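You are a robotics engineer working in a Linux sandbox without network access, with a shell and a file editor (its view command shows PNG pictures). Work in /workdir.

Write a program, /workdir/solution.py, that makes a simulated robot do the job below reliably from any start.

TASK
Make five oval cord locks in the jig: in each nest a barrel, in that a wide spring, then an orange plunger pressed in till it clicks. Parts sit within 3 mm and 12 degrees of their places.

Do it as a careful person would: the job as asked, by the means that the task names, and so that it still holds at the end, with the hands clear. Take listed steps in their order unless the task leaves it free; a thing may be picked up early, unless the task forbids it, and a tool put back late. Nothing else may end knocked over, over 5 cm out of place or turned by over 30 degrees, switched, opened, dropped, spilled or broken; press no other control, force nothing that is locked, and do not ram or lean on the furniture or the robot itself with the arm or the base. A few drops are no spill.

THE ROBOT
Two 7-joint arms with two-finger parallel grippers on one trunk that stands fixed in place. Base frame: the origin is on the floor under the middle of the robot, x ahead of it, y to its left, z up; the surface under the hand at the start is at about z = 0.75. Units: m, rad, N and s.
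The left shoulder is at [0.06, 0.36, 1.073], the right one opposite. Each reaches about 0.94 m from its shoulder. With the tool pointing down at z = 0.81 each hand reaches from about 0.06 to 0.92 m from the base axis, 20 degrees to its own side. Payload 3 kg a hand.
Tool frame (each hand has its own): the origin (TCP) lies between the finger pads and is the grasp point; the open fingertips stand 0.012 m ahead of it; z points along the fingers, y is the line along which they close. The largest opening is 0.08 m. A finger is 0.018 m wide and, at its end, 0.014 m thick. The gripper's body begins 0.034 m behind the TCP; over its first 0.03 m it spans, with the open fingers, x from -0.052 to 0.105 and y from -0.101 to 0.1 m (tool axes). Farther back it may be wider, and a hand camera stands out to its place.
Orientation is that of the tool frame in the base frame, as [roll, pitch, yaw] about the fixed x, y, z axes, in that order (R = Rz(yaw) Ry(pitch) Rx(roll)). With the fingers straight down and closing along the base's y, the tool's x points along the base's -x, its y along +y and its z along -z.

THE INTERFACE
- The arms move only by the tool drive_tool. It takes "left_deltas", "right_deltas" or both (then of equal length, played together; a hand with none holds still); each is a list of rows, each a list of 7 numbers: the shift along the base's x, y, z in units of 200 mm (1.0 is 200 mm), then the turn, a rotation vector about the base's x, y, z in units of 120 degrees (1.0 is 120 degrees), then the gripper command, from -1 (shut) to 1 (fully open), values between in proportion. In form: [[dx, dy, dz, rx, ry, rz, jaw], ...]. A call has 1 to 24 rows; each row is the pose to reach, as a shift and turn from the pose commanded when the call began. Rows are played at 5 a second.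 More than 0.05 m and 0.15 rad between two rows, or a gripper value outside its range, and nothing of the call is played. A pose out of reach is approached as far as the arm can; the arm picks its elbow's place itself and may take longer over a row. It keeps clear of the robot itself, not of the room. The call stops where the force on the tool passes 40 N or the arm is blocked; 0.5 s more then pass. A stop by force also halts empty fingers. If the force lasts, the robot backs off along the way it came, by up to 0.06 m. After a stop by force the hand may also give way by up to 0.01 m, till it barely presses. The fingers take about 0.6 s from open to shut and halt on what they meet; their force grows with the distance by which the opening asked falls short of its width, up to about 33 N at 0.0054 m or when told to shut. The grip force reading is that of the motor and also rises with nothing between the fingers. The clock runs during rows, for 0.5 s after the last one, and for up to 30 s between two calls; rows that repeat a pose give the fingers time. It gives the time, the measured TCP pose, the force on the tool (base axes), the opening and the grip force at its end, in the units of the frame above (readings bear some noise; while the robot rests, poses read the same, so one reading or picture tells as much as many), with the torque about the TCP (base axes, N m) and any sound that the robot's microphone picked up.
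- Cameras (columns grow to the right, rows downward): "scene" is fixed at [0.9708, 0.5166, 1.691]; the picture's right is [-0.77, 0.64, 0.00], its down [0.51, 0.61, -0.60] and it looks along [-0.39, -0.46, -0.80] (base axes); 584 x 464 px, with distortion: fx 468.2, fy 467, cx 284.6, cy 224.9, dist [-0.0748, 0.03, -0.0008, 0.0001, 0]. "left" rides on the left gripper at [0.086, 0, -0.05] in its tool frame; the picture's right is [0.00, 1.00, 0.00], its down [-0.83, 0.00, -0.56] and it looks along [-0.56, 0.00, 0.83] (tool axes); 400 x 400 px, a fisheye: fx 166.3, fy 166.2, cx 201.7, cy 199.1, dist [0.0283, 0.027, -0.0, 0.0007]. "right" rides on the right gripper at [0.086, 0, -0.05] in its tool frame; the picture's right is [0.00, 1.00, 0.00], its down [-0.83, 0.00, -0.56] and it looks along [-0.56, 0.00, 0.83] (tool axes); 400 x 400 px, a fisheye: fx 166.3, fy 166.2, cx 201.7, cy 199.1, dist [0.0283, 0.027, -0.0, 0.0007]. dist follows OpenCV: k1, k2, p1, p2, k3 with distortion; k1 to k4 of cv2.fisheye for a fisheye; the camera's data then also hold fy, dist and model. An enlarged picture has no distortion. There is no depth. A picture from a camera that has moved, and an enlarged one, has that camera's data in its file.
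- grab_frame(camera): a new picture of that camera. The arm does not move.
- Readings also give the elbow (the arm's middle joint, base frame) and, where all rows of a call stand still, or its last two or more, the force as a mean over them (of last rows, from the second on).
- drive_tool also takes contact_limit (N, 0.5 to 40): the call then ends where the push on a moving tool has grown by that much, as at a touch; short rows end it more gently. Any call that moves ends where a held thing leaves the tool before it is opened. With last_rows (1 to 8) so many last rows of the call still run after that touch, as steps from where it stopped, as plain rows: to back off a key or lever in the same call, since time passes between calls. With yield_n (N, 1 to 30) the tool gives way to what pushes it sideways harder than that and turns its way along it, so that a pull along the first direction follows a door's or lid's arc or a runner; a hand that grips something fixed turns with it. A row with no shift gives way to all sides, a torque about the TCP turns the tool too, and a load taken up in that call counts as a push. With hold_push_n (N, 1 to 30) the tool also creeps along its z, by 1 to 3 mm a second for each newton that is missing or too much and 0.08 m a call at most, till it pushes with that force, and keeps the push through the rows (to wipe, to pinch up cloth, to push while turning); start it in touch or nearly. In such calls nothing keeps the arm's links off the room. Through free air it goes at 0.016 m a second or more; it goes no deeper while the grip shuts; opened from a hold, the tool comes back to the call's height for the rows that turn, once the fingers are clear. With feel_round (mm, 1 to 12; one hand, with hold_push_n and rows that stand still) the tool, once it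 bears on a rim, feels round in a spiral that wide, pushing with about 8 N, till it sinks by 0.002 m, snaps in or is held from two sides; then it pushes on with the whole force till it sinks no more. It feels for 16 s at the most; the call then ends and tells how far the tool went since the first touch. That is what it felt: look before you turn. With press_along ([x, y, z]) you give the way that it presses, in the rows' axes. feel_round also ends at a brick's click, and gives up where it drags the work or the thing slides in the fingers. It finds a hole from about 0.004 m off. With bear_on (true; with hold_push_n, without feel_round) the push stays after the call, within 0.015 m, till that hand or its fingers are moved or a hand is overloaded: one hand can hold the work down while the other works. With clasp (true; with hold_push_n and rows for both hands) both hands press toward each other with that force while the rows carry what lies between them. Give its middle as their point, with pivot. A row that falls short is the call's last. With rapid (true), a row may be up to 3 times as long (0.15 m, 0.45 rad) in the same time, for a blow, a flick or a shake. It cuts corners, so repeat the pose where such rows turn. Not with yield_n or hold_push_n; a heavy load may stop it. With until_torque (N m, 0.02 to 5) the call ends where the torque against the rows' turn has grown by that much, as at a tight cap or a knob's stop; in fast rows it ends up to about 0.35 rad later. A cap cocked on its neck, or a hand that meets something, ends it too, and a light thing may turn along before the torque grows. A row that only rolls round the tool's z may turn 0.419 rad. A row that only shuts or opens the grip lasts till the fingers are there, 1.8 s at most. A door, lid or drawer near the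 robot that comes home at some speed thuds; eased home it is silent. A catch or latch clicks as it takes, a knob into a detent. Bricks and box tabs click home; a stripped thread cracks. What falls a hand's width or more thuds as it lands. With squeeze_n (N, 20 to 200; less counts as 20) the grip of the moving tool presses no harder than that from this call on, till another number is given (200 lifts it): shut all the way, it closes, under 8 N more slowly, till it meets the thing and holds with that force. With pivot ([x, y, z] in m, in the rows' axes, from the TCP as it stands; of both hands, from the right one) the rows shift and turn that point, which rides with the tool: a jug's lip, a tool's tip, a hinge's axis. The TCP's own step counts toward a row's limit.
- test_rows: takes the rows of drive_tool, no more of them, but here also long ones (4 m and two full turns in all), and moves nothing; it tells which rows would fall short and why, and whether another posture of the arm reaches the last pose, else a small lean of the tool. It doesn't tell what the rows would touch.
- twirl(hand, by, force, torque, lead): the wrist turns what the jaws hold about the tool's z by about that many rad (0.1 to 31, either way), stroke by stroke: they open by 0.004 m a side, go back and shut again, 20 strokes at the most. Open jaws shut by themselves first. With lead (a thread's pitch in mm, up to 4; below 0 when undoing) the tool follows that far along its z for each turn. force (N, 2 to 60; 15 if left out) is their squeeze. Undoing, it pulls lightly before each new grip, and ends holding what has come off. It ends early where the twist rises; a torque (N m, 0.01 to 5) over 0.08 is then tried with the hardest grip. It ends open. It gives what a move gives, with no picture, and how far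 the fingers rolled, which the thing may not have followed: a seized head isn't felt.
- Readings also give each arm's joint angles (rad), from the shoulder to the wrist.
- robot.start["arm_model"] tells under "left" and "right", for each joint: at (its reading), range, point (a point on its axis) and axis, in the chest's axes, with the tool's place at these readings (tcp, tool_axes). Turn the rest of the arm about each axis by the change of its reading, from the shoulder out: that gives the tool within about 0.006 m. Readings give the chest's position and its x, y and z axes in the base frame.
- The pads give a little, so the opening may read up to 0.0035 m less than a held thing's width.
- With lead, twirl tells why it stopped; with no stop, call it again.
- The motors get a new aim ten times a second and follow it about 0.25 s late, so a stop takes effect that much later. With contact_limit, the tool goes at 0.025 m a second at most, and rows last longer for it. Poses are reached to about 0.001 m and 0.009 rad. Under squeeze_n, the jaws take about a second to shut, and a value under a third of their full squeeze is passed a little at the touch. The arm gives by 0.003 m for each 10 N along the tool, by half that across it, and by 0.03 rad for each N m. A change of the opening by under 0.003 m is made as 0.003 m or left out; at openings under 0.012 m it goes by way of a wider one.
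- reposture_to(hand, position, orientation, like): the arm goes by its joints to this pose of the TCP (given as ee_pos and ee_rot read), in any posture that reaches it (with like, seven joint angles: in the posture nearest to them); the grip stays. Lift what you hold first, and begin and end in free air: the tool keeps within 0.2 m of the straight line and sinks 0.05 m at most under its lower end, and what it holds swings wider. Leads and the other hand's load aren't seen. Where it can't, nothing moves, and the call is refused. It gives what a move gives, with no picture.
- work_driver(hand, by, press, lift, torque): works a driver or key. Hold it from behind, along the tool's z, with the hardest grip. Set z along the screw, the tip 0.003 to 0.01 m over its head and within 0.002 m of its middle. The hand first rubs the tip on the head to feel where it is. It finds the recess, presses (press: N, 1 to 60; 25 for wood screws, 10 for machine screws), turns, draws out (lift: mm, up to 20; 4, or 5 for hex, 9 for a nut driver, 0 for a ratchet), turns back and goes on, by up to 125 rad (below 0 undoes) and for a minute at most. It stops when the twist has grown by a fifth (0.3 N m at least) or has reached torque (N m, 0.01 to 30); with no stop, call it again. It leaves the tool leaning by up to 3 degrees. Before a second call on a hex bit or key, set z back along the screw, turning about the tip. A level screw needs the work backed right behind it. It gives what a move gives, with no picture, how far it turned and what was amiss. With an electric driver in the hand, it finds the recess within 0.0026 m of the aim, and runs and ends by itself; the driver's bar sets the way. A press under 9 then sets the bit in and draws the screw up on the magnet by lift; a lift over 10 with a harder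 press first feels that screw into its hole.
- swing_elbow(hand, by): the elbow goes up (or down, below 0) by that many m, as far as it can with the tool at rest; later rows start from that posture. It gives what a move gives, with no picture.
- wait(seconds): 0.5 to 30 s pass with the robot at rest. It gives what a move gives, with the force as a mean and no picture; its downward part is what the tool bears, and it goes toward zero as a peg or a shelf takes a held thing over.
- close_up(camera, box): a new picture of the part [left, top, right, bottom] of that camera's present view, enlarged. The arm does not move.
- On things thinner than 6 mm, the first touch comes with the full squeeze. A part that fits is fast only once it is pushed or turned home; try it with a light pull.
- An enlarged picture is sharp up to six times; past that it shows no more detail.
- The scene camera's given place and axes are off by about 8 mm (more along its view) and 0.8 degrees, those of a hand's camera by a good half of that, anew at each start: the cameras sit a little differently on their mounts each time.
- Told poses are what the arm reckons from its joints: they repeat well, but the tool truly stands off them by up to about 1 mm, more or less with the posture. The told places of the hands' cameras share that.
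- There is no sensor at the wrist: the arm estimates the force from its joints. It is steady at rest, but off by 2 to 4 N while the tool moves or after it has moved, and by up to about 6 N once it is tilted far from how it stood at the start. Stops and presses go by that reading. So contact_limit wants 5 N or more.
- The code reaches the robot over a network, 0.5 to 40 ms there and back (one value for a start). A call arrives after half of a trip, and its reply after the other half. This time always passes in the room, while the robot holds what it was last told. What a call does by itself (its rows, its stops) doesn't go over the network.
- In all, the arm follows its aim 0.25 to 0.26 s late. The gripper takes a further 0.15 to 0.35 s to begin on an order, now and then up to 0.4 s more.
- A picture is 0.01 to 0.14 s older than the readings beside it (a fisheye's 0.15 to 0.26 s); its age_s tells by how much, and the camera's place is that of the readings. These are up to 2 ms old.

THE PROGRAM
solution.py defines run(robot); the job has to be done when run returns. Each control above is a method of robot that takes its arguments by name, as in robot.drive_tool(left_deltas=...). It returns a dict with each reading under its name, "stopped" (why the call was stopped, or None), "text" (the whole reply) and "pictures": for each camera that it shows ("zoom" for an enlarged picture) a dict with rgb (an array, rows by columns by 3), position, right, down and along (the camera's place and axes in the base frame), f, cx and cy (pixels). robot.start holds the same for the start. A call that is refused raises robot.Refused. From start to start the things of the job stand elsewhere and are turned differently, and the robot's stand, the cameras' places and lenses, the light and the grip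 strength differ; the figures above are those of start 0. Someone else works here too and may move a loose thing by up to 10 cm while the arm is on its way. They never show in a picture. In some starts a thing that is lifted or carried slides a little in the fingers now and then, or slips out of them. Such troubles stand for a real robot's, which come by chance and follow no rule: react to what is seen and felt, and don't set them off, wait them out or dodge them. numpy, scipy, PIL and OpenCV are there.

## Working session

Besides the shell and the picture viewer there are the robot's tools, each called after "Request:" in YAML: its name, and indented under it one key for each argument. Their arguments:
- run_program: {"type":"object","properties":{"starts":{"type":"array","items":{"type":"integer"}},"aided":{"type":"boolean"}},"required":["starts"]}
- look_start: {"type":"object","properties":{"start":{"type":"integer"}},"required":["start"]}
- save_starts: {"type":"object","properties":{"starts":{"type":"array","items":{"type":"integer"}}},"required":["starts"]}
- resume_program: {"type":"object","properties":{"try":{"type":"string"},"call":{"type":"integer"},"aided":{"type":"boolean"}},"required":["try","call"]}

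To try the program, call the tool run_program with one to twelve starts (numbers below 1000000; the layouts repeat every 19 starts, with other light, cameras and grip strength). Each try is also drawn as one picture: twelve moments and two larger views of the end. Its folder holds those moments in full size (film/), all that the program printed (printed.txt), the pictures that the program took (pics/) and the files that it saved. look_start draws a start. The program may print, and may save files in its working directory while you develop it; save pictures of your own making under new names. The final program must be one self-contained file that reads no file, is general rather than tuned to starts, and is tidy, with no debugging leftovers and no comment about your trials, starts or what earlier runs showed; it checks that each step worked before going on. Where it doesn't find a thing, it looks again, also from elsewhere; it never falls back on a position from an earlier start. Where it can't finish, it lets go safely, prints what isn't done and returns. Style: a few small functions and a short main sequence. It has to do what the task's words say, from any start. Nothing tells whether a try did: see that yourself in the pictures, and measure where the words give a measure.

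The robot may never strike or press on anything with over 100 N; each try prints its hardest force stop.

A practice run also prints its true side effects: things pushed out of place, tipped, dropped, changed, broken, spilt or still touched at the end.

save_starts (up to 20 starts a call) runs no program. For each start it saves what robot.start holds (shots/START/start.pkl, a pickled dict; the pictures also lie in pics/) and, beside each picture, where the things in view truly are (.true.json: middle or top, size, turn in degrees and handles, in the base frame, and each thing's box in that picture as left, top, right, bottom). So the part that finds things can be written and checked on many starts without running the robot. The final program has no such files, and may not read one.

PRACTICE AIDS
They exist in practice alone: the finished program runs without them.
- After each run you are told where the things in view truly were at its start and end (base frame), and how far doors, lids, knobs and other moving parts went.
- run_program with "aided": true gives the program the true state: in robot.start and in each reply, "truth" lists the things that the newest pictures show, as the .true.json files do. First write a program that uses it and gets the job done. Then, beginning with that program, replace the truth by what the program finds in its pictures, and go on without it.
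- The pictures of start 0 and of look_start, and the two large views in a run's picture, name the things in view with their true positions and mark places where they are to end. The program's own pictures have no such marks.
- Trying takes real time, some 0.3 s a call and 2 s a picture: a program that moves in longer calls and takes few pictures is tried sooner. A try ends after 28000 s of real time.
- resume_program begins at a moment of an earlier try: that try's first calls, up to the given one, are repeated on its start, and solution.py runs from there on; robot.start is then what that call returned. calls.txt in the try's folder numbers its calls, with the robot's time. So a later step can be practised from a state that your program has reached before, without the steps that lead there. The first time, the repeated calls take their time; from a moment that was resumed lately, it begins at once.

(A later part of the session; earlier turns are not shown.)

```bash
cd /workdir && ls && wc -l src/*.py && cat src/a_shapes.py src/b_vision.py
```

```text
build.sh
calf.py
calf2.py
calj.py
data.py
devlib.py
devtail.py
dv.py
ed.py
fingers.pkl
layouts.pkl
lm.py
mi.sh
mont.py
mounts.pkl
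p1.py
p2.py
p3.py
p4.py
p5.py
p6.py
pics
runs
shots
solution.py
src
src_v1
start0
summ.py
sv.py
t0.py
t1.pkl
t1.py
t10.pkl
t10.py
t11.py
t12.py
t13.py
t2.py
t3.py
t4.py
t5.py
t6.py
t7.py
t8.py
t9.py
  188 src/a_shapes.py
  159 src/b_vision.py
   80 src/c_find.py
   85 src/d_bench.py
  197 src/e_arm.py
   94 src/f_plan.py
  307 src/g_main.py
 1110 total
"""Assemble five oval cord locks in the jig: barrels, then springs, then plungers.

Lengths are in mm, angles in degrees, poses are 4x4 matrices.  A part's z axis points up
once it is fitted, its y axis lies along the oval's width, its x axis along the cord hole.
"""
from copy import copy
from dataclasses import dataclass
from functools import cache, cached_property
from itertools import pairwise, product

import cv2
import numpy as np
from numpy.lib.stride_tricks import sliding_window_view
from scipy.spatial.transform import Rotation

# ---------------------------------------------------------------- poses

inv, norm = np.linalg.inv, np.linalg.norm
UP = np.array([0.0, 0.0, 1.0])


def pose(place=(0, 0, 0), yaw=0.0, tilt=0.0, spin=0.0):
    """A pose from a place and turns about z, the new y and the new z."""
    out = np.eye(4)
    out[:3, :3] = Rotation.from_euler("ZYZ", [yaw, tilt, spin], degrees=True).as_matrix()
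    out[:3, 3] = place
    return out


def shifted(at, by):
    out = at.copy()
    out[:3, 3] += by
    return out


def turned(at, by):
    out = at.copy()
    out[:3, :3] = Rotation.from_rotvec(by, degrees=True).as_matrix() @ at[:3, :3]
    return out


def apply(at, points):
    return np.asarray(points, float) @ at[:3, :3].T + at[:3, 3]


def unit(v):
    return v / (np.linalg.norm(v, axis=-1, keepdims=True) + 1e-12)


def difference(a, b):
    """The shift and the rotation vector that lead from pose b to pose a."""
    turn = Rotation.from_matrix(a[:3, :3] @ b[:3, :3].T).as_rotvec(degrees=True)
    return a[:3, 3] - b[:3, 3], turn


def close(a, b, distance, angle):
    shift, turn = difference(a, b)
    return norm(shift) < distance and norm(turn) < angle


def tilt_of(at):
    return np.degrees(np.arccos(np.clip(at[2, 2], -1, 1)))


def bearing(v):
    return np.degrees(np.arctan2(v[1], v[0]))


# ---------------------------------------------------------------- shapes
# A shape's edges(eye) gives rows of a point and a short step along the visible edge there.


def trace(points):
    points = np.asarray(points, float)
    return np.hstack([(points[1:] + points[:-1]) / 2, np.diff(points, axis=0)])


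def ring(a, b, centre, count=32):
    t = (np.arange(count) + 0.5) * 2 * np.pi / count
    step = np.c_[-a * np.sin(t), b * np.cos(t), 0 * t] * 2 * np.pi / count
    return np.hstack([np.c_[a * np.cos(t), b * np.sin(t), 0 * t] + centre, step])


class Wireframe:
    def __init__(self, pieces):
        self.rows = np.vstack(pieces)

    def edges(self, eye):
        return self.rows


class OvalBody:
    """A turned profile of (z, half width), flattened to an oval, with a cord hole across it."""

    def __init__(self, name, colour, profile, flat, creases, hole, bore=((0, -1),)):
        self.name, self.colour, self.flat, self.bore = name, colour, flat, np.array(bore).T
        self.z, self.r = np.array(profile, float).T
        self.slopes = np.diff(self.r) / np.diff(self.z)
        self.rings = np.array([ring(r * flat, r, (0, 0, z)) for z, r in profile])
        t = np.linspace(0, 2 * np.pi, 21)
        y, z = hole[1] * np.cos(t), hole[0] + hole[1] * np.sin(t)
        rims = [trace(np.c_[side * flat * np.sqrt(r ** 2 - y ** 2), y, z]) for side in (1, -1)
                for r in (np.interp(z, self.z, self.r), np.interp(z, *self.bore)) if r[0] > 0]
        self.creases = np.vstack(rims + [ring(r * flat, r, (0, 0, z)) for z, r in creases])

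    def contains(self, points, skin=0.12):
        x, y, z = np.moveaxis(points, -1, 0)
        r = np.hypot(x / self.flat, y)
        return (r < np.interp(z, self.z, self.r, 0, 0) - skin) & (r > np.interp(z, *self.bore, -1) + skin)

    def edges(self, eye):
        squash = np.array([self.flat, 1, 1])
        ex, ey, ez = eye / squash
        z = np.arange(self.z[0] + 0.5, self.z[-1], 1.5)
        r, slope = np.interp(z, self.z, self.r), self.slopes[np.searchsorted(self.z, z) - 1]
        cosine = (r + slope * (ez - z)) / (np.hypot(ex, ey) + 1e-9)
        z, r, slope, cosine = np.array([z, r, slope, cosine])[:, abs(cosine) < 1]
        rows = [self.creases]
        for side in (1, -1):
            t = np.arctan2(ey, ex) + side * np.arccos(cosine)
            out = np.c_[self.flat * np.cos(t), np.sin(t)]
            rows.append(np.c_[r[:, None] * out, z, 1.5 * slope[:, None] * out, 1.5 + 0 * z])
        points = self.rings[..., :3] / squash
        outward = (points[..., :2] * ([ex, ey] - points[..., :2])).sum(-1) / self.r[:, None]
        slopes, rise = np.r_[1e3, self.slopes, -1e3][:, None], (ez - self.z)[:, None]
        rows.append(self.rings[(outward > slopes[:-1] * rise) != (outward > slopes[1:] * rise)])
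        rows = np.vstack(rows)
        rays = rows[:, :3] + np.r_[0.7, 1.5, 3:27:2][:, None, None] * unit(eye - rows[:, :3])
        return rows[~self.contains(rays).any(0)]


class Coil:
    """A wire that has risen to the given heights after the given turns."""

    def __init__(self, name, radius, wire, turns, heights):
        self.name, self.wire, self.flat = name, wire, 1.0
        self.z, self.r = np.array([heights[0] - wire, heights[-1] + wire]), np.full(2, radius + wire)
        t = np.linspace(0, turns[-1], 89)
        self.rows = trace(np.c_[radius * np.cos(2 * np.pi * t), radius * np.sin(2 * np.pi * t),
                                np.interp(t, turns, heights)])

    def edges(self, eye):
        points, steps = np.hsplit(self.rows, 2)
        aside = self.wire * unit(np.cross(steps, eye - points))
        return np.vstack([np.c_[points + aside, steps], np.c_[points - aside, -steps]])

    def glints(self, eye, up):
        """The stretches of wire that lie level enough to shine."""
        return self.rows[abs(unit(self.rows[:, 3:]) @ up) < 0.7]


class Sunk:
    """A shape that is hidden below a height."""

    def __init__(self, shape, level):
        self.shape, self.level = shape, level

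    def edges(self, eye):
        rows = self.shape.edges(eye)
        return rows[rows[:, 2] > self.level]


BARREL = OvalBody("barrel", "grey",
                  [(-14.5, 10.4), (-13.3, 11.2), (-7, 12.7), (0, 13), (7, 12.65), (14.5, 11.4)],
                  0.82, creases=[(-14.5, 10.4), (14.5, 11.4), (14.5, 9.35), (13.3, 8.5)],
                  hole=(1.8, 3.7), bore=[(-12, 8.5), (13.3, 8.5), (14.5, 9.35)])
PLUNGER = OvalBody("plunger", "orange",
                   [(-14, 7.1), (-12.6, 8.1), (6, 8.1), (6.01, 10.2), (12.5, 10.2), (14.1, 8.9)],
                   0.81, creases=[(6, 10.2)], hole=(-6.5, 3.3))
SPRING = Coil("spring", 5.48, 0.35, turns=[0, 0.7, 4.8, 5.5], heights=[-7.25, -6.45, 6.45, 7.25])
HELD_SPRING = copy(SPRING)  # near enough to be fitted by its edges, on any background
LAYERS = (BARREL, SPRING, PLUNGER)

NESTS = [46.0 * k for k in range(-2, 3)]
NEST = Wireframe([ring(12.2, 14.6, (0, 0, -4.8), 48)])
JIG_CORNERS = np.array([(30, 125, 0), (-30, 125, 0), (-30, -125, 0), (30, -125, 0)])
JIG = Wireframe([ring(12.2, 14.6, (0, y, 0)) for y in NESTS]
                + [trace(np.linspace(a, b, int(norm(a - b) / 4)))
                   for a, b in zip(JIG_CORNERS, np.roll(JIG_CORNERS, 1, 0))])
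# The edges of a finger that the hand's camera sees; tool axes, y counted from the pad's face.
FINGER_EDGES = np.array([[(7.62, 1.5, 10.32), (7.7, 12, 10.36)], [(8.83, 9.39, -5.49), (8.76, 9.35, 9)],
                         [(9, 14.09, -5.5), (8.95, 14, 9)], [(8, 8.01, -6.12), (-8, 7.9, -6.2)],
                         [(-8.54, 0.51, -5.78), (-8.66, 7.51, -5.92)],
                         [(9.14, 16.34, -7.8), (9.68, 21.19, -15.91)],
                         [(-9.11, 8.96, -8.02), (-9.78, 14.05, -16.99)]])

FINGERS = Wireframe([trace(np.linspace(*(edge + [0, 40, 0]) * [1, side, 1], 7))
                     for edge in FINGER_EDGES for side in (1, -1)])

# ---------------------------------------------------------------- fitting shapes to pictures


class View:
    """A pinhole picture; the camera pose's axes are right, down and along."""

    def __init__(self, rgb, camera, f, centre):
        self.rgb, self.camera, self.f, self.centre = rgb, camera, f, np.array(centre, float)
        self.eye = camera[:3, 3]
        smooth = cv2.GaussianBlur(rgb.astype(np.float32), (0, 0), 0.9)
        self.gx, self.gy = (cv2.Sobel(smooth, -1, *d) / 8 for d in ((1, 0), (0, 1)))
        self.grain = 1.2 + 2.5 * np.sqrt(np.percentile((self.gx ** 2 + self.gy ** 2).sum(2), 25))
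        red, green, self.blue = cv2.split(smooth)
        reddish, yellowish = (red - green) / (red + 20), (green - self.blue) / (red + 20)
        self.colours = {"orange": (reddish > 0.32) & (yellowish > 0.09),
                        "grey": (reddish < 0.32) & (yellowish < 0.09) & (green < 170)}

    def project(self, points):
        seen = (points - self.eye) @ self.camera[:3, :3]
        return seen[..., :2] / seen[..., 2:].clip(1) * self.f + self.centre

    def hit(self, pixel, point, normal=UP):
        """Where a pixel's ray meets the plane through a point."""
        ray = self.camera[:3, :3] @ np.r_[(pixel - self.centre) / self.f, 1]
        return self.eye + ray * ((point - self.eye) @ normal) / (ray @ normal)

    def scale(self, point):
        """Pixels per mm at a point."""
        return self.f / ((point - self.eye) @ self.camera[:3, 2]).clip(1)

    def shows(self, pixels, margin=2):
        return ((pixels > margin) & (pixels < np.array(self.rgb.shape[1::-1]) - margin)).all(-1)

    def sample(self, picture, points):
        u, v = np.rint(self.project(points)).astype(int).T
        return picture[v.clip(0, len(picture) - 1), u.clip(0, picture.shape[1] - 1)]

    def from_above(self, f, size):
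        """The picture as it would be with the camera turned to look straight down."""
        level = View(self.rgb, pose(self.eye, 90, 180), f, (size / 2, size / 2))
        corners = self.eye + self.camera[:3, 2] * 500 + JIG_CORNERS
        warp = cv2.getPerspectiveTransform(*(np.float32(v.project(corners)) for v in (self, level)))
        return View(cv2.warpPerspective(self.rgb, warp, (size, size)), level.camera, f, level.centre)

    def through(self, rim):
        """The picture with all but what lies within a rim blanked out."""
        mask = cv2.fillConvexPoly(np.zeros(self.blue.shape), np.int32(self.project(rim) + 0.5), 1) > 0
        rgb = np.where(mask[..., None], self.rgb, np.median(self.rgb[mask], 0))
        return View(rgb, self.camera, self.f, self.centre)

    def outline(self, shape, at):
        """The shape's visible edge points, their pixels, edge normals and lengths in mm."""
        rows = shape.edges((self.eye - at[:3, 3]) @ at[:3, :3])
        points = apply(at, rows[:, :3])
        pixels = self.project(points)
        step = (self.project(apply(at, rows[:, :3] + rows[:, 3:] / 100)) - pixels) * 100
        lengths = norm(step, axis=1) / self.scale(points)
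        cell = np.unique(pixels // (2 * self.scale(at[:3, 3])) @ [1, 1e4], return_inverse=True)[1]
        crowding = (np.bincount(cell, lengths)[cell] / 2.4).clip(1)  # edges that coincide count once
        return points, pixels, unit(step[:, ::-1] * [-1, 1]), lengths / crowding

    @cached_property
    def directions(self):
        """Edge directions as vectors at twice the angle: length 1 on any clear edge, else 0."""
        xx, yy, xy = (cv2.GaussianBlur(p.sum(2), (0, 0), 0.8)
                      for p in (self.gx ** 2, self.gy ** 2, self.gx * self.gy))
        return np.float32(np.dstack([xx - yy, 2 * xy]) / (xx + yy + self.grain ** 2)[..., None])

    def nearest_edges(self, shape, pixels, normals, reach):
        """How far along each normal the best edge lies, and how clear it is (0 to 1)."""
        offsets = np.arange(-np.ceil(reach) - 1, np.ceil(reach) + 2)
        where = (pixels[:, None] + offsets[:, None] * normals[:, None]).astype(np.float32)
        gx, gy = (cv2.remap(g, where, None, cv2.INTER_LINEAR) for g in (self.gx, self.gy))
        nx, ny = normals.T[..., None, None]
        across, along = ((g ** 2).sum(2) for g in (gx * nx + gy * ny, gx * ny - gy * nx))
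        clear = ((across - 4 * along) / (across + along + self.grain ** 2)).clip(0)[:, 1:-1]
        a, b, c = (np.sqrt(across[:, k:k + len(offsets) - 2]) for k in range(3))
        clear *= (b >= a) & (b > c)
        if shape is SPRING:  # steel is brighter in blue than what lies behind it
            clear *= (gx * nx + gy * ny)[:, 1:-1, 2] < 0
        offsets = offsets[1:-1] + ((c - a) / (2 * (2 * b - a - c).clip(1e-6))).clip(-0.5, 0.5)
        best = np.arange(len(pixels)), (clear * b ** 0.25 * np.exp(-(offsets / reach) ** 2)).argmax(1)
        return offsets[best], clear[best]

    def edge_votes(self, shape, guesses, span, stride):
        """For each guess, how well its edges match at every stride of a shift by up to span pixels."""
        field = np.pad(cv2.GaussianBlur(self.directions, (0, 0), stride), [(span,), (span,), (0,)])
        windows = sliding_window_view(field, (2 * span + 1,) * 2, (0, 1))[..., ::stride, ::stride]
        for at in guesses:
            _, pixels, normals, lengths = self.outline(shape, at)
            inside = self.shows(pixels)
            (u, v), (nx, ny) = np.rint(pixels[inside]).astype(int).T, normals[inside].T
            weights = np.float32(np.c_[nx * nx - ny * ny, 2 * nx * ny] * lengths[inside, None])
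            yield np.tensordot(weights, windows[v, u], 2) / np.sqrt(lengths.sum())

    def wire_votes(self, shape, at, span):
        """How well a drawing of the wire's glints matches at every shift by up to span pixels."""
        centre, scale = self.project(at[:3, 3]), self.scale(at[:3, 3])
        rows = shape.glints(apply(inv(at), self.eye), at[2, :3])
        wire = self.project(apply(at, rows[:, None, :3] + rows[:, None, 3:] * [[-0.5], [0.5]])) - centre
        size = np.int32(2 * abs(wire).max((0, 1), initial=0) + 4 * scale).clip(8, 400)
        drawing = np.zeros(3 * size[::-1], np.float32)
        cv2.polylines(drawing, np.int32(3 * (wire + size / 2)), False, 1, max(1, round(2 * scale)))
        drawing = cv2.GaussianBlur(cv2.resize(drawing, size, interpolation=cv2.INTER_AREA), (0, 0), 0.9)
        patch = cv2.getRectSubPix(self.blue, size + 2 * span, centre)
        patch, drawing = (p - 0.9 * cv2.blur(p, (int(3 * scale) | 1,) * 2) for p in (patch, drawing))
        patch[::2] += 8  # stripes keep a plain surface from correlating
        return cv2.matchTemplate(patch, drawing, cv2.TM_CCOEFF_NORMED)


def slide(shape, view, guesses, reach, keep, step=0.5, normal=UP):
    """Shift each guess within a plane to where it matches the picture; give the best few."""
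    scale = view.scale(guesses[0][:3, 3])
    span, stride = int(reach * scale) + 1, 1 if shape is SPRING else max(1, round(step * scale))
    tables = ((view.wire_votes(shape, at, span) for at in guesses) if shape is SPRING
              else view.edge_votes(shape, guesses, span, stride))
    found = []
    for at, votes in zip(guesses, tables):
        place, shift = at[:3, 3], np.array(cv2.minMaxLoc(votes)[3]) * stride - span
        found.append((votes.max(), shifted(at, view.hit(view.project(place) + shift, place, normal) - place)))
    return [at for _, at in sorted(found, key=lambda f: -f[0])[:keep]]


def refine(shape, views, at, slack, reach=1.5, axes=np.eye(4)):
    """Pull a guess onto the edges; slack tells how freely it may move along and about the axes."""
    prior, hold = at, np.kron(np.eye(2), axes[:3, :3].T) / np.c_[list(slack)]
    for span in np.geomspace(0.7 if shape is SPRING else reach, 0.15, 7):
        rows, wanted = [hold], [hold @ np.concatenate(difference(prior, at))]
        for view in views:
            points, pixels, normals, lengths = view.outline(shape, at)
            limit = max(span * view.scale(at[:3, 3]), 1.5)
            offsets, clear = view.nearest_edges(shape, pixels, normals, limit)
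            depth = -(normals * (pixels - view.centre)).sum(1) / view.f
            pull = np.c_[normals, depth] @ view.camera[:3, :3].T * view.scale(points)[:, None]
            weight = np.sqrt(clear * lengths / (1 + (2.5 * offsets / limit) ** 2)) / limit
            rows.append(np.c_[pull, np.radians(np.cross(points - at[:3, 3], pull))] * weight[:, None])
            wanted.append(offsets * weight)
        step = np.linalg.lstsq(np.vstack(rows), np.concatenate(wanted), rcond=None)[0]
        at = turned(shifted(at, step[:3]), step[3:])
    return at


def agreement(shape, view, at):
    """How well a picture confirms the shape at this pose, from 0 to 1."""
    if shape is SPRING:
        return view.wire_votes(shape, at, 1).max()
    _, pixels, normals, lengths = view.outline(shape, at)
    limit = max(0.25 * view.scale(at[:3, 3]), 1.0)
    offsets, clear = view.nearest_edges(shape, pixels, normals, limit * 1.5)
    confirmed = np.minimum(2 * clear, 1) * np.exp(-0.5 * (offsets / limit) ** 2)
    return confirmed @ lengths / (lengths[view.shows(pixels)].sum() + 10)


def best_fit(shape, views, guesses, slack, **options):
    """The best of the refined guesses, with its agreement."""
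    poses = [refine(shape, views, at, slack, **options) for at in guesses]
    scores = [np.mean([agreement(shape, view, at) for view in views]) for at in poses]
    return poses[np.argmax(scores)], max(scores)
```

```bash
cd /workdir && cat src/c_find.py src/d_bench.py src/e_arm.py
```

```text
# ---------------------------------------------------------------- finding parts

LOOSE = (20, 20, 9, 9, 9, 20)  # slack of a fit that the pictures alone decide
SEEN, SURE = 0.4, 0.5  # the agreement from which a sighting may be real, and from which it is


@dataclass(eq=False)
class Part:
    shape: object
    at: np.ndarray
    score: float = 1.0

    @property
    def place(self):
        return self.at[:3, 3]

    @property
    def lying(self):
        return 20 < tilt_of(self.at) < 160

    @property
    def spin(self):
        """How far a lying part is rolled off its broad side."""
        return (90 - bearing(self.at[2, :3])) % 180 - 90 if self.lying and self.shape is not SPRING else 0

    @property
    def points(self):
        return apply(self.at, np.vstack([ring(r * self.shape.flat, r, (0, 0, z), 16)[:, :3]
                                         for z, r in zip(self.shape.z, self.shape.r)]))


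@cache
def resting(shape, tilt, yaw, spin=0):
    """The pose of a part that stands (tilt 0 or 180) or lies (90) on the origin."""
    at = pose((0, 0, 0), yaw, 85 if shape is PLUNGER and tilt == 90 else tilt, spin)
    return shifted(at, -UP * Part(shape, at).points[:, 2].min())


def colour_share(shape, view, points):
    return 1.0 if shape is SPRING else view.sample(view.colours[shape.colour], points).mean()


def rough_fit(shape, view, spot, reach):
    """The best of all the ways in which the shape may rest near a spot."""
    ways = [*product([90], range(0, 360, 15), (0, 130, 230)), *product((0, 180), range(0, 180, 30))]
    guesses = slide(shape, view, [shifted(resting(shape, *way), spot) for way in ways], reach, 6, 1.0)
    at, score = best_fit(shape, [view], slide(shape, view, guesses, 2, 3), LOOSE, reach=2)
    core = (Part(shape, at).points + at[:3, 3]) / 2
    return Part(shape, at, score * min(1, 0.3 + colour_share(shape, view, core)))


def close_fit(shape, views, guesses, slack, reach=4, axes=np.eye(4)):
    """The exact pose near one of the guesses, whatever its spin, and its agreement."""
    coil = isinstance(shape, Coil)
    spins, step = (range(0, 360, 30), 0.15) if coil else (range(-90, 90, 10), 0.4)
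    spun = [at @ pose(spin=spin) for at in guesses for spin in spins]
    spun = slide(shape, views[-1], spun, reach, 8, step, axes[:3, 2])
    at, score = best_fit(shape, views, spun, slack, reach=3.7 * step, axes=axes)
    if coil:
        at = at @ pose(spin=bearing(guesses[0][:3, 0] @ at[:3, :3]))
    return at, score


def busy_spots(view, spots):
    """The spots round which the picture has edges in several directions."""
    scale = view.scale(view.hit(np.array(view.blue.shape) / 2, spots[0]))
    field = np.dstack([view.directions, norm(view.directions, axis=2)])
    field = cv2.GaussianBlur(field * (field[..., 2:] > 0.5), (0, 0), 5 * scale)
    busy = cv2.dilate(field[..., 2] - norm(field[..., :2], axis=2), np.ones((int(24 * scale),) * 2))
    return spots[view.shows(view.project(spots)) & (view.sample(busy, spots + 8 * UP) > 0.06)]


def distinct(parts):
    """Of sightings that overlap, keep the best."""
    kept = []
    for part in sorted(parts, key=lambda p: -p.score):
        if all(norm((part.place - p.place)[:2]) > 0.8 * (part.shape.r.max() + p.shape.r.max()) for p in kept):
            kept.append(part)
    return kept

# ---------------------------------------------------------------- the workplace

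TABLE = 750.0
JIG_HEIGHT = 30.7


def box(x0, x1, y0, y1, z=0):
    return np.array([(x0, y0, z), (x1, y0, z), (x1, y1, z), (x0, y1, z)], float)


# The fixed things of the workplace, as their tops in the frame of the jig's top.
FIXTURES = {"board": box(-175, 55, -320, 320, -22),
            "jig": JIG_CORNERS,
            "dish rim": ring(86, 86, (-50, 225, -13.5))[:, :3],
            "dish floor": ring(76, 76, (-50, 225, -19.8))[:, :3],
            "heap": box(94, 400, 60, 400, -22),
            "bowl": ring(110, 110, (150, 465, 25))[:, :3],
            "stock box": [(x, y, 110) for x, y in [(75, -288), (53, -264), (70, 63), (95, 86),
                                                   (420, 69), (400, -305)]],
            "leaflet": [(-160, -445, 235), (330, -325, 235), (330, -900, 235), (-160, -900, 235)]}
SEARCH_AREA = box(-220, 110, -365, 425)
SET_DOWN_AREA = box(-150, -70, -240, 120)


class Bench:
    """Where the jig stands, which parts lie about or are fitted, and how high everything is."""
    ORIGIN = np.array([0, -1000])

    def __init__(self):
        self.jig, self.loose, self.nests = None, [], {y: [] for y in NESTS}
        self.clicked, self.floor = set(), np.full((2000, 1400), TABLE, np.float32)

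    def lay_out(self, jig):
        self.jig, self.floor[:] = jig, jig[2, 3] - JIG_HEIGHT
        for top in FIXTURES.values():
            self.paint(self.floor, apply(jig, top))

    def paint(self, heights, points):
        hull = cv2.convexHull(np.rint(points[:, :2] - self.ORIGIN).astype(np.int32))
        cv2.fillConvexPoly(heights, hull, points[:, 2].max())

    def heights(self, margin, without=None):
        """A map of the tops of all things, each grown sideways by a margin."""
        tops = np.zeros_like(self.floor)
        for part in sum(self.nests.values(), [part for part in self.loose if part.score > SURE]):
            if part is not without and part.points[:, 2].max() > self.under(tops, part.place):
                self.paint(tops, part.points)
        disc = cv2.getStructuringElement(cv2.MORPH_ELLIPSE, (2 * margin + 1,) * 2)
        return cv2.dilate(np.maximum(tops, self.floor), disc)

    def under(self, heights, points):
        x, y = np.moveaxis((points[..., :2] - self.ORIGIN + 0.5).astype(int), -1, 0)
        return heights[y.clip(0, len(heights) - 1), x.clip(0, heights.shape[1] - 1)]

    def gaps(self, heights, tools, hand):
        """For each tool pose, how far the hand's points stay above the heights."""
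        points = hand @ tools[:, :3, :3].transpose(0, 2, 1) + tools[:, None, :3, 3]
        return (points[..., 2] - self.under(heights, points)).min(1)

    def spots(self, area, step):
        """Points on the floor, in a grid over an area of the jig's frame."""
        (x0, y0, _), (x1, y1, _) = area.min(0), area.max(0) + 1
        points = apply(self.jig, list(product(np.arange(x0, x1, step), np.arange(y0, y1, step), [0])))
        return np.c_[points[:, :2], self.under(self.floor, points)]

    def nest_at(self, point, within=14):
        return next((y for y in NESTS if norm((apply(self.jig, (0, y, 0)) - point)[:2]) < within), None)

    def waiting_for(self, shape):
        return [nest for nest, parts in self.nests.items() if len(parts) == LAYERS.index(shape)]

    def note(self, view):
        """Replace what is known about the loose parts in a picture by what it shows."""
        spots = self.spots(SEARCH_AREA, 30)
        around = np.array(list(product(range(-15, 16, 5), range(-15, 16, 5), [10])))
        found = [rough_fit(shape, view, spot, 17)
                 for spot in busy_spots(view, spots[spots[:, 2] < self.jig[2, 3] + 1])
                 for shape in (BARREL, SPRING, PLUNGER) if colour_share(shape, view, spot + around) > 0.05]

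        def in_sight(part, margin):
            return self.nest_at(part.place) is None and view.shows(view.project(part.points), margin).all()

        self.loose = distinct([part for part in found if part.score > SEEN and in_sight(part, 2)]
                              + [part for part in self.loose if not in_sight(part, 25)])

# ---------------------------------------------------------------- the arms


class Mishap(Exception):
    """A step did not go as it should."""


def tool_pose(place, yaw=0.0, lean=0.0):
    """Fingers down; a lean above 0 tips them forward and lowers the hand's camera."""
    return pose(place, yaw, 180 - lean)


def slab(profile, y0, y1, step):
    """Points on a line of (x, z) corners that is drawn out along y."""
    corners = np.array(profile, float)
    line = np.vstack([np.linspace(a, b, int(norm(a - b) / step) + 2) for a, b in pairwise(corners)])
    return np.array([(x, y, z) for x, z in line for y in np.linspace(y0, y1, (y1 - y0) // step + 2)])


# The hand's underside in tool axes; for a finger, y is counted from the face of the opened pad.
FINGER = np.vstack([slab([(-9, -6), (-9, 12), (9, 12), (9, -6)], -4, 14, 5),
                    slab([(-10, -14), (-9, -8), (9, -8), (10, -14)], 8, 18, 11),
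                    slab([(-11, -37), (-10, -18), (10, -18), (11, -37)], 12, 26, 9)])
HAND = np.vstack([slab([(-30, -90), (-19, -36), (19, -36), (30, -90)], -101, 101, 15),
                  slab([(-53, -90), (-53, -48), (-29, -48)], -45, 45, 15),
                  slab([(30, -80), (75, -66), (97, -52), (112, -73), (80, -110)], -22, 22, 12),
                  slab([(-55, -270), (-55, -90), (55, -90), (55, -270)], -55, 55, 25)])
PLAY = 7  # how much wider than a part the fingers open


def fingers(opening):
    return np.vstack([(FINGER + [0, opening / 2, 0]) * [1, side, 1] for side in (1, -1)])


class Arm:
    def __init__(self, robot, side, bench):
        self.robot, self.side, self.bench, self.reading = robot, side, bench, robot.start
        self.other, self.parked, self.opening = None, False, 80
        model, self.lens = robot.start["arm_model"][side], robot.start["pictures"][side]
        self.shoulder = 1000 * (np.array(robot.start["chest position"]) + model["point"][0])
        self.wrist_middle = np.degrees(np.mean(model["range"][6]))
        self.home = tool_pose([380, 1.17 * self.shoulder[1], TABLE + 300])
        camera = pose(1000 * np.array(self.lens["position"]))
        axes = np.transpose([self.lens[axis] for axis in ("right", "down", "along")])
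        camera[:3, :3] = Rotation.from_matrix(axes).as_matrix()
        self.mount = inv(self.tool) @ camera

    @property
    def tool(self):
        at = pose(1000 * np.array(self.reading[self.side + "_ee_pos"]))
        at[:3, :3] = Rotation.from_euler("xyz", self.reading[self.side + "_ee_rot"]).as_matrix()
        return at

    @property
    def width(self):
        return 1000 * self.reading[self.side + "_grip_width"]

    @property
    def holding(self):
        return self.opening == 0 and self.width > 5

    def yaw(self, tools):
        """The easiest yaw at the tools' places, and how far they are twisted from it."""
        easiest = bearing((tools[..., :3, 3] - self.shoulder).T) - self.wrist_middle
        return easiest, (bearing(tools[..., :3, 1].T) + 90 - easiest) % 360 - 180

    def strain(self, tools):
        """How awkward tool poses are; infinite where they are clearly out of reach."""
        along = tools[..., :3, 2]
        wrist = tools[..., :3, 3] - 207 * along - self.shoulder
        stretch = np.hypot(norm(np.cross(wrist, along), axis=-1) - 88, (wrist * along).sum(-1))
        twist = abs(self.yaw(tools)[1])
        tip = 1 + along[..., 2]
        cost = 4 * tip + (tip / 0.53) ** 6 + (stretch / 700) ** 20 + (twist / 150) ** 4
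        return np.where((stretch < 708) & (twist < 170), cost, np.inf)

    def rows(self, tools):
        steps = (difference(tool, self.tool) for tool in tools)
        return {self.side + "_deltas": [np.r_[shift / 200, turn / 120, self.opening / 40 - 1].tolist()
                                        for shift, turn in steps]}

    def play(self, tools, **options):
        """Move through tool poses; tell why the arm stopped, if it did."""
        for first in range(0, len(tools) - 1, 23):
            some = tools[first:first + 24]
            self.reading = self.robot.drive_tool(**self.rows(some), **options)
            if any(sound in self.reading["text"].partition("heard")[2] for sound in ("snap", "click")):
                self.bench.clicked.add(self.bench.nest_at(self.tool[:3, 3], 23))
            if self.reading["stopped"] or not close(self.tool, some[-1], 12, 5):
                return self.reading["stopped"] or "out of reach"
        return None

    def grip(self, opening):
        self.opening = opening
        self.play([self.tool] * 5)

    def route(self, start, goal):
        """Tool poses that lead up, across and down to a goal, clear of everything."""
        twist = sum(self.yaw(goal)) - sum(self.yaw(start))
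        shift, tip = difference(turned(goal, -twist * UP), start)
        count = int(max(norm(shift) / 40, np.hypot(twist, norm(tip)) / 7)) + 2
        way = np.array([turned(turned(shifted(start, s * shift), s * tip), s * twist * UP)
                        for s in np.linspace(0, 1, count)])
        hand = np.vstack([HAND, fingers(self.width), fingers(self.opening) + 18 * UP * self.holding])
        heights = np.maximum(self.bench.heights(6), TABLE + 38)
        safe = (way[:, 2, 3] - self.bench.gaps(heights, way, hand)).max() + 8
        way[:, 2, 3] = way[:, 2, 3].clip(safe)
        return [*straight(start, way[0], 25), *way, *straight(way[-1], goal, 25)]

    def can_visit(self, goals):
        self.other.park()
        legs = [self.route(*leg) for leg in pairwise([self.tool, *goals])]
        tools = [leg[k] for leg in legs for k in np.linspace(1, len(leg) - 1, 24 // len(legs)).astype(int)]
        return "every row is in reach" in self.robot.test_rows(**self.rows(tools))["text"]

    def follow(self, tools):
        stopped = self.play([*tools, *[tools[-1]] * 3])
        if stopped == "out of reach":
            self.untangle()
        if stopped or not close(self.tool, tools[-1], 4, 3):
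            raise Mishap(f"the {self.side} hand did not arrive ({stopped or 'it fell short'})")

    def untangle(self):
        """Back off into free air, and there take the arm's first posture again."""
        free = np.array([400, 0.6 * self.shoulder[1], TABLE + 330])
        self.lift(50)
        self.play(straight(self.tool, shifted(self.tool, free - self.tool[:3, 3]), 25))
        self.reading = self.robot.reposture_to(
            hand=self.side, position=(free / 1000).tolist(), orientation=[np.pi, 0, np.pi],
            like=list(self.robot.start[self.side + "_joint angles"]))

    def travel(self, goal):
        if goal is not self.home:
            self.other.park()
        self.parked = False
        self.follow(self.route(self.tool, goal))

    def park(self):
        if not self.parked:
            self.travel(self.home)
            self.parked = True

    def lift(self, height):
        self.play(straight(self.tool, shifted(self.tool, height * UP), 10))

    def lower(self, goal, step, force=6):
        """Go down to a goal unless something is in the way; tell how much is left."""
        self.play(straight(self.tool, goal, step), contact_limit=force)
        return self.tool[2, 3] - goal[2, 3]

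    def look(self, point, radius):
        """An enlarged picture of the surroundings of a point."""
        camera = self.tool @ self.mount
        seen, lens = apply(inv(camera), point), self.lens
        angle = np.arccos(unit(seen)[2])
        middle = unit(seen[:2]) * lens["f"] * angle * np.polyval([*lens["dist"][::-1], 1], angle ** 2)
        half = int(np.clip(lens["f"] * np.arctan(radius / norm(seen)), 34, 150))
        u, v = np.clip(middle + [lens["cx"], lens["cy"]], half, len(lens["rgb"]) - half).astype(int).tolist()
        reply = self.robot.close_up(camera=self.side, box=[u - half, v - half, u + half, v + half])
        zoom = reply["pictures"]["zoom"]
        return View(zoom["rgb"], camera, zoom["f"], (zoom["cx"], zoom["cy"]))

    def watch(self, point, radius, offset):
        """Look at a point with the hand at an offset from it, or as near to that as it can be."""
        tool = tool_pose(point + offset)
        while self.strain(tool) > 0.9:
            tool = shifted(tool, 10 * unit((self.shoulder - tool[:3, 3]) * [1, 1, 0]))
        gap = self.bench.gaps(self.bench.heights(10), tool[None], np.vstack([HAND, fingers(80)]))[0]
        self.opening = 80
        self.travel(shifted(tool, max(0, 12 - gap) * UP))
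        return self.look(point, radius)

    def calibrate(self):
        """Learn how the camera really sits from how it sees the open fingers against the board."""
        for y in (0, 80, -80, 160):
            self.travel(tool_pose(apply(self.bench.jig, (-150, y + self.shoulder[1] / 5, 55))))
            tool, camera = self.tool, self.tool @ self.mount
            views = [self.look(apply(tool, (0, side * 48, -2)), 26) for side in (1, -1)]
            guesses = [shifted(tool, depth * camera[:3, 2]) for depth in np.arange(-12, 13, 1.5)]
            guesses = [at for view in views for at in slide(FINGERS, view, guesses, 16, 17, 0.5, camera[:3, 2])]
            seen, score = best_fit(FINGERS, views, guesses, (9, 9, 9, 1, 1, 1))
            if score > 0.55:
                self.mount = inv(refine(FINGERS, views, seen, LOOSE, reach=0.4)) @ camera
                return
        raise Mishap(f"the {self.side} camera does not show the fingers")


def straight(start, goal, step):
    shift, turn = difference(goal, start)
    count = int(max(norm(shift) / step, norm(turn) / 7)) + 1
    return [turned(shifted(start, s * shift), s * turn) for s in np.arange(count + 1) / count]


def nearest_arm(arms, point):
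    """The arm on that side; near the middle, the one that is at work."""
    return min(arms, key=lambda arm: norm(point - arm.shoulder) + 40 * arm.parked)
```

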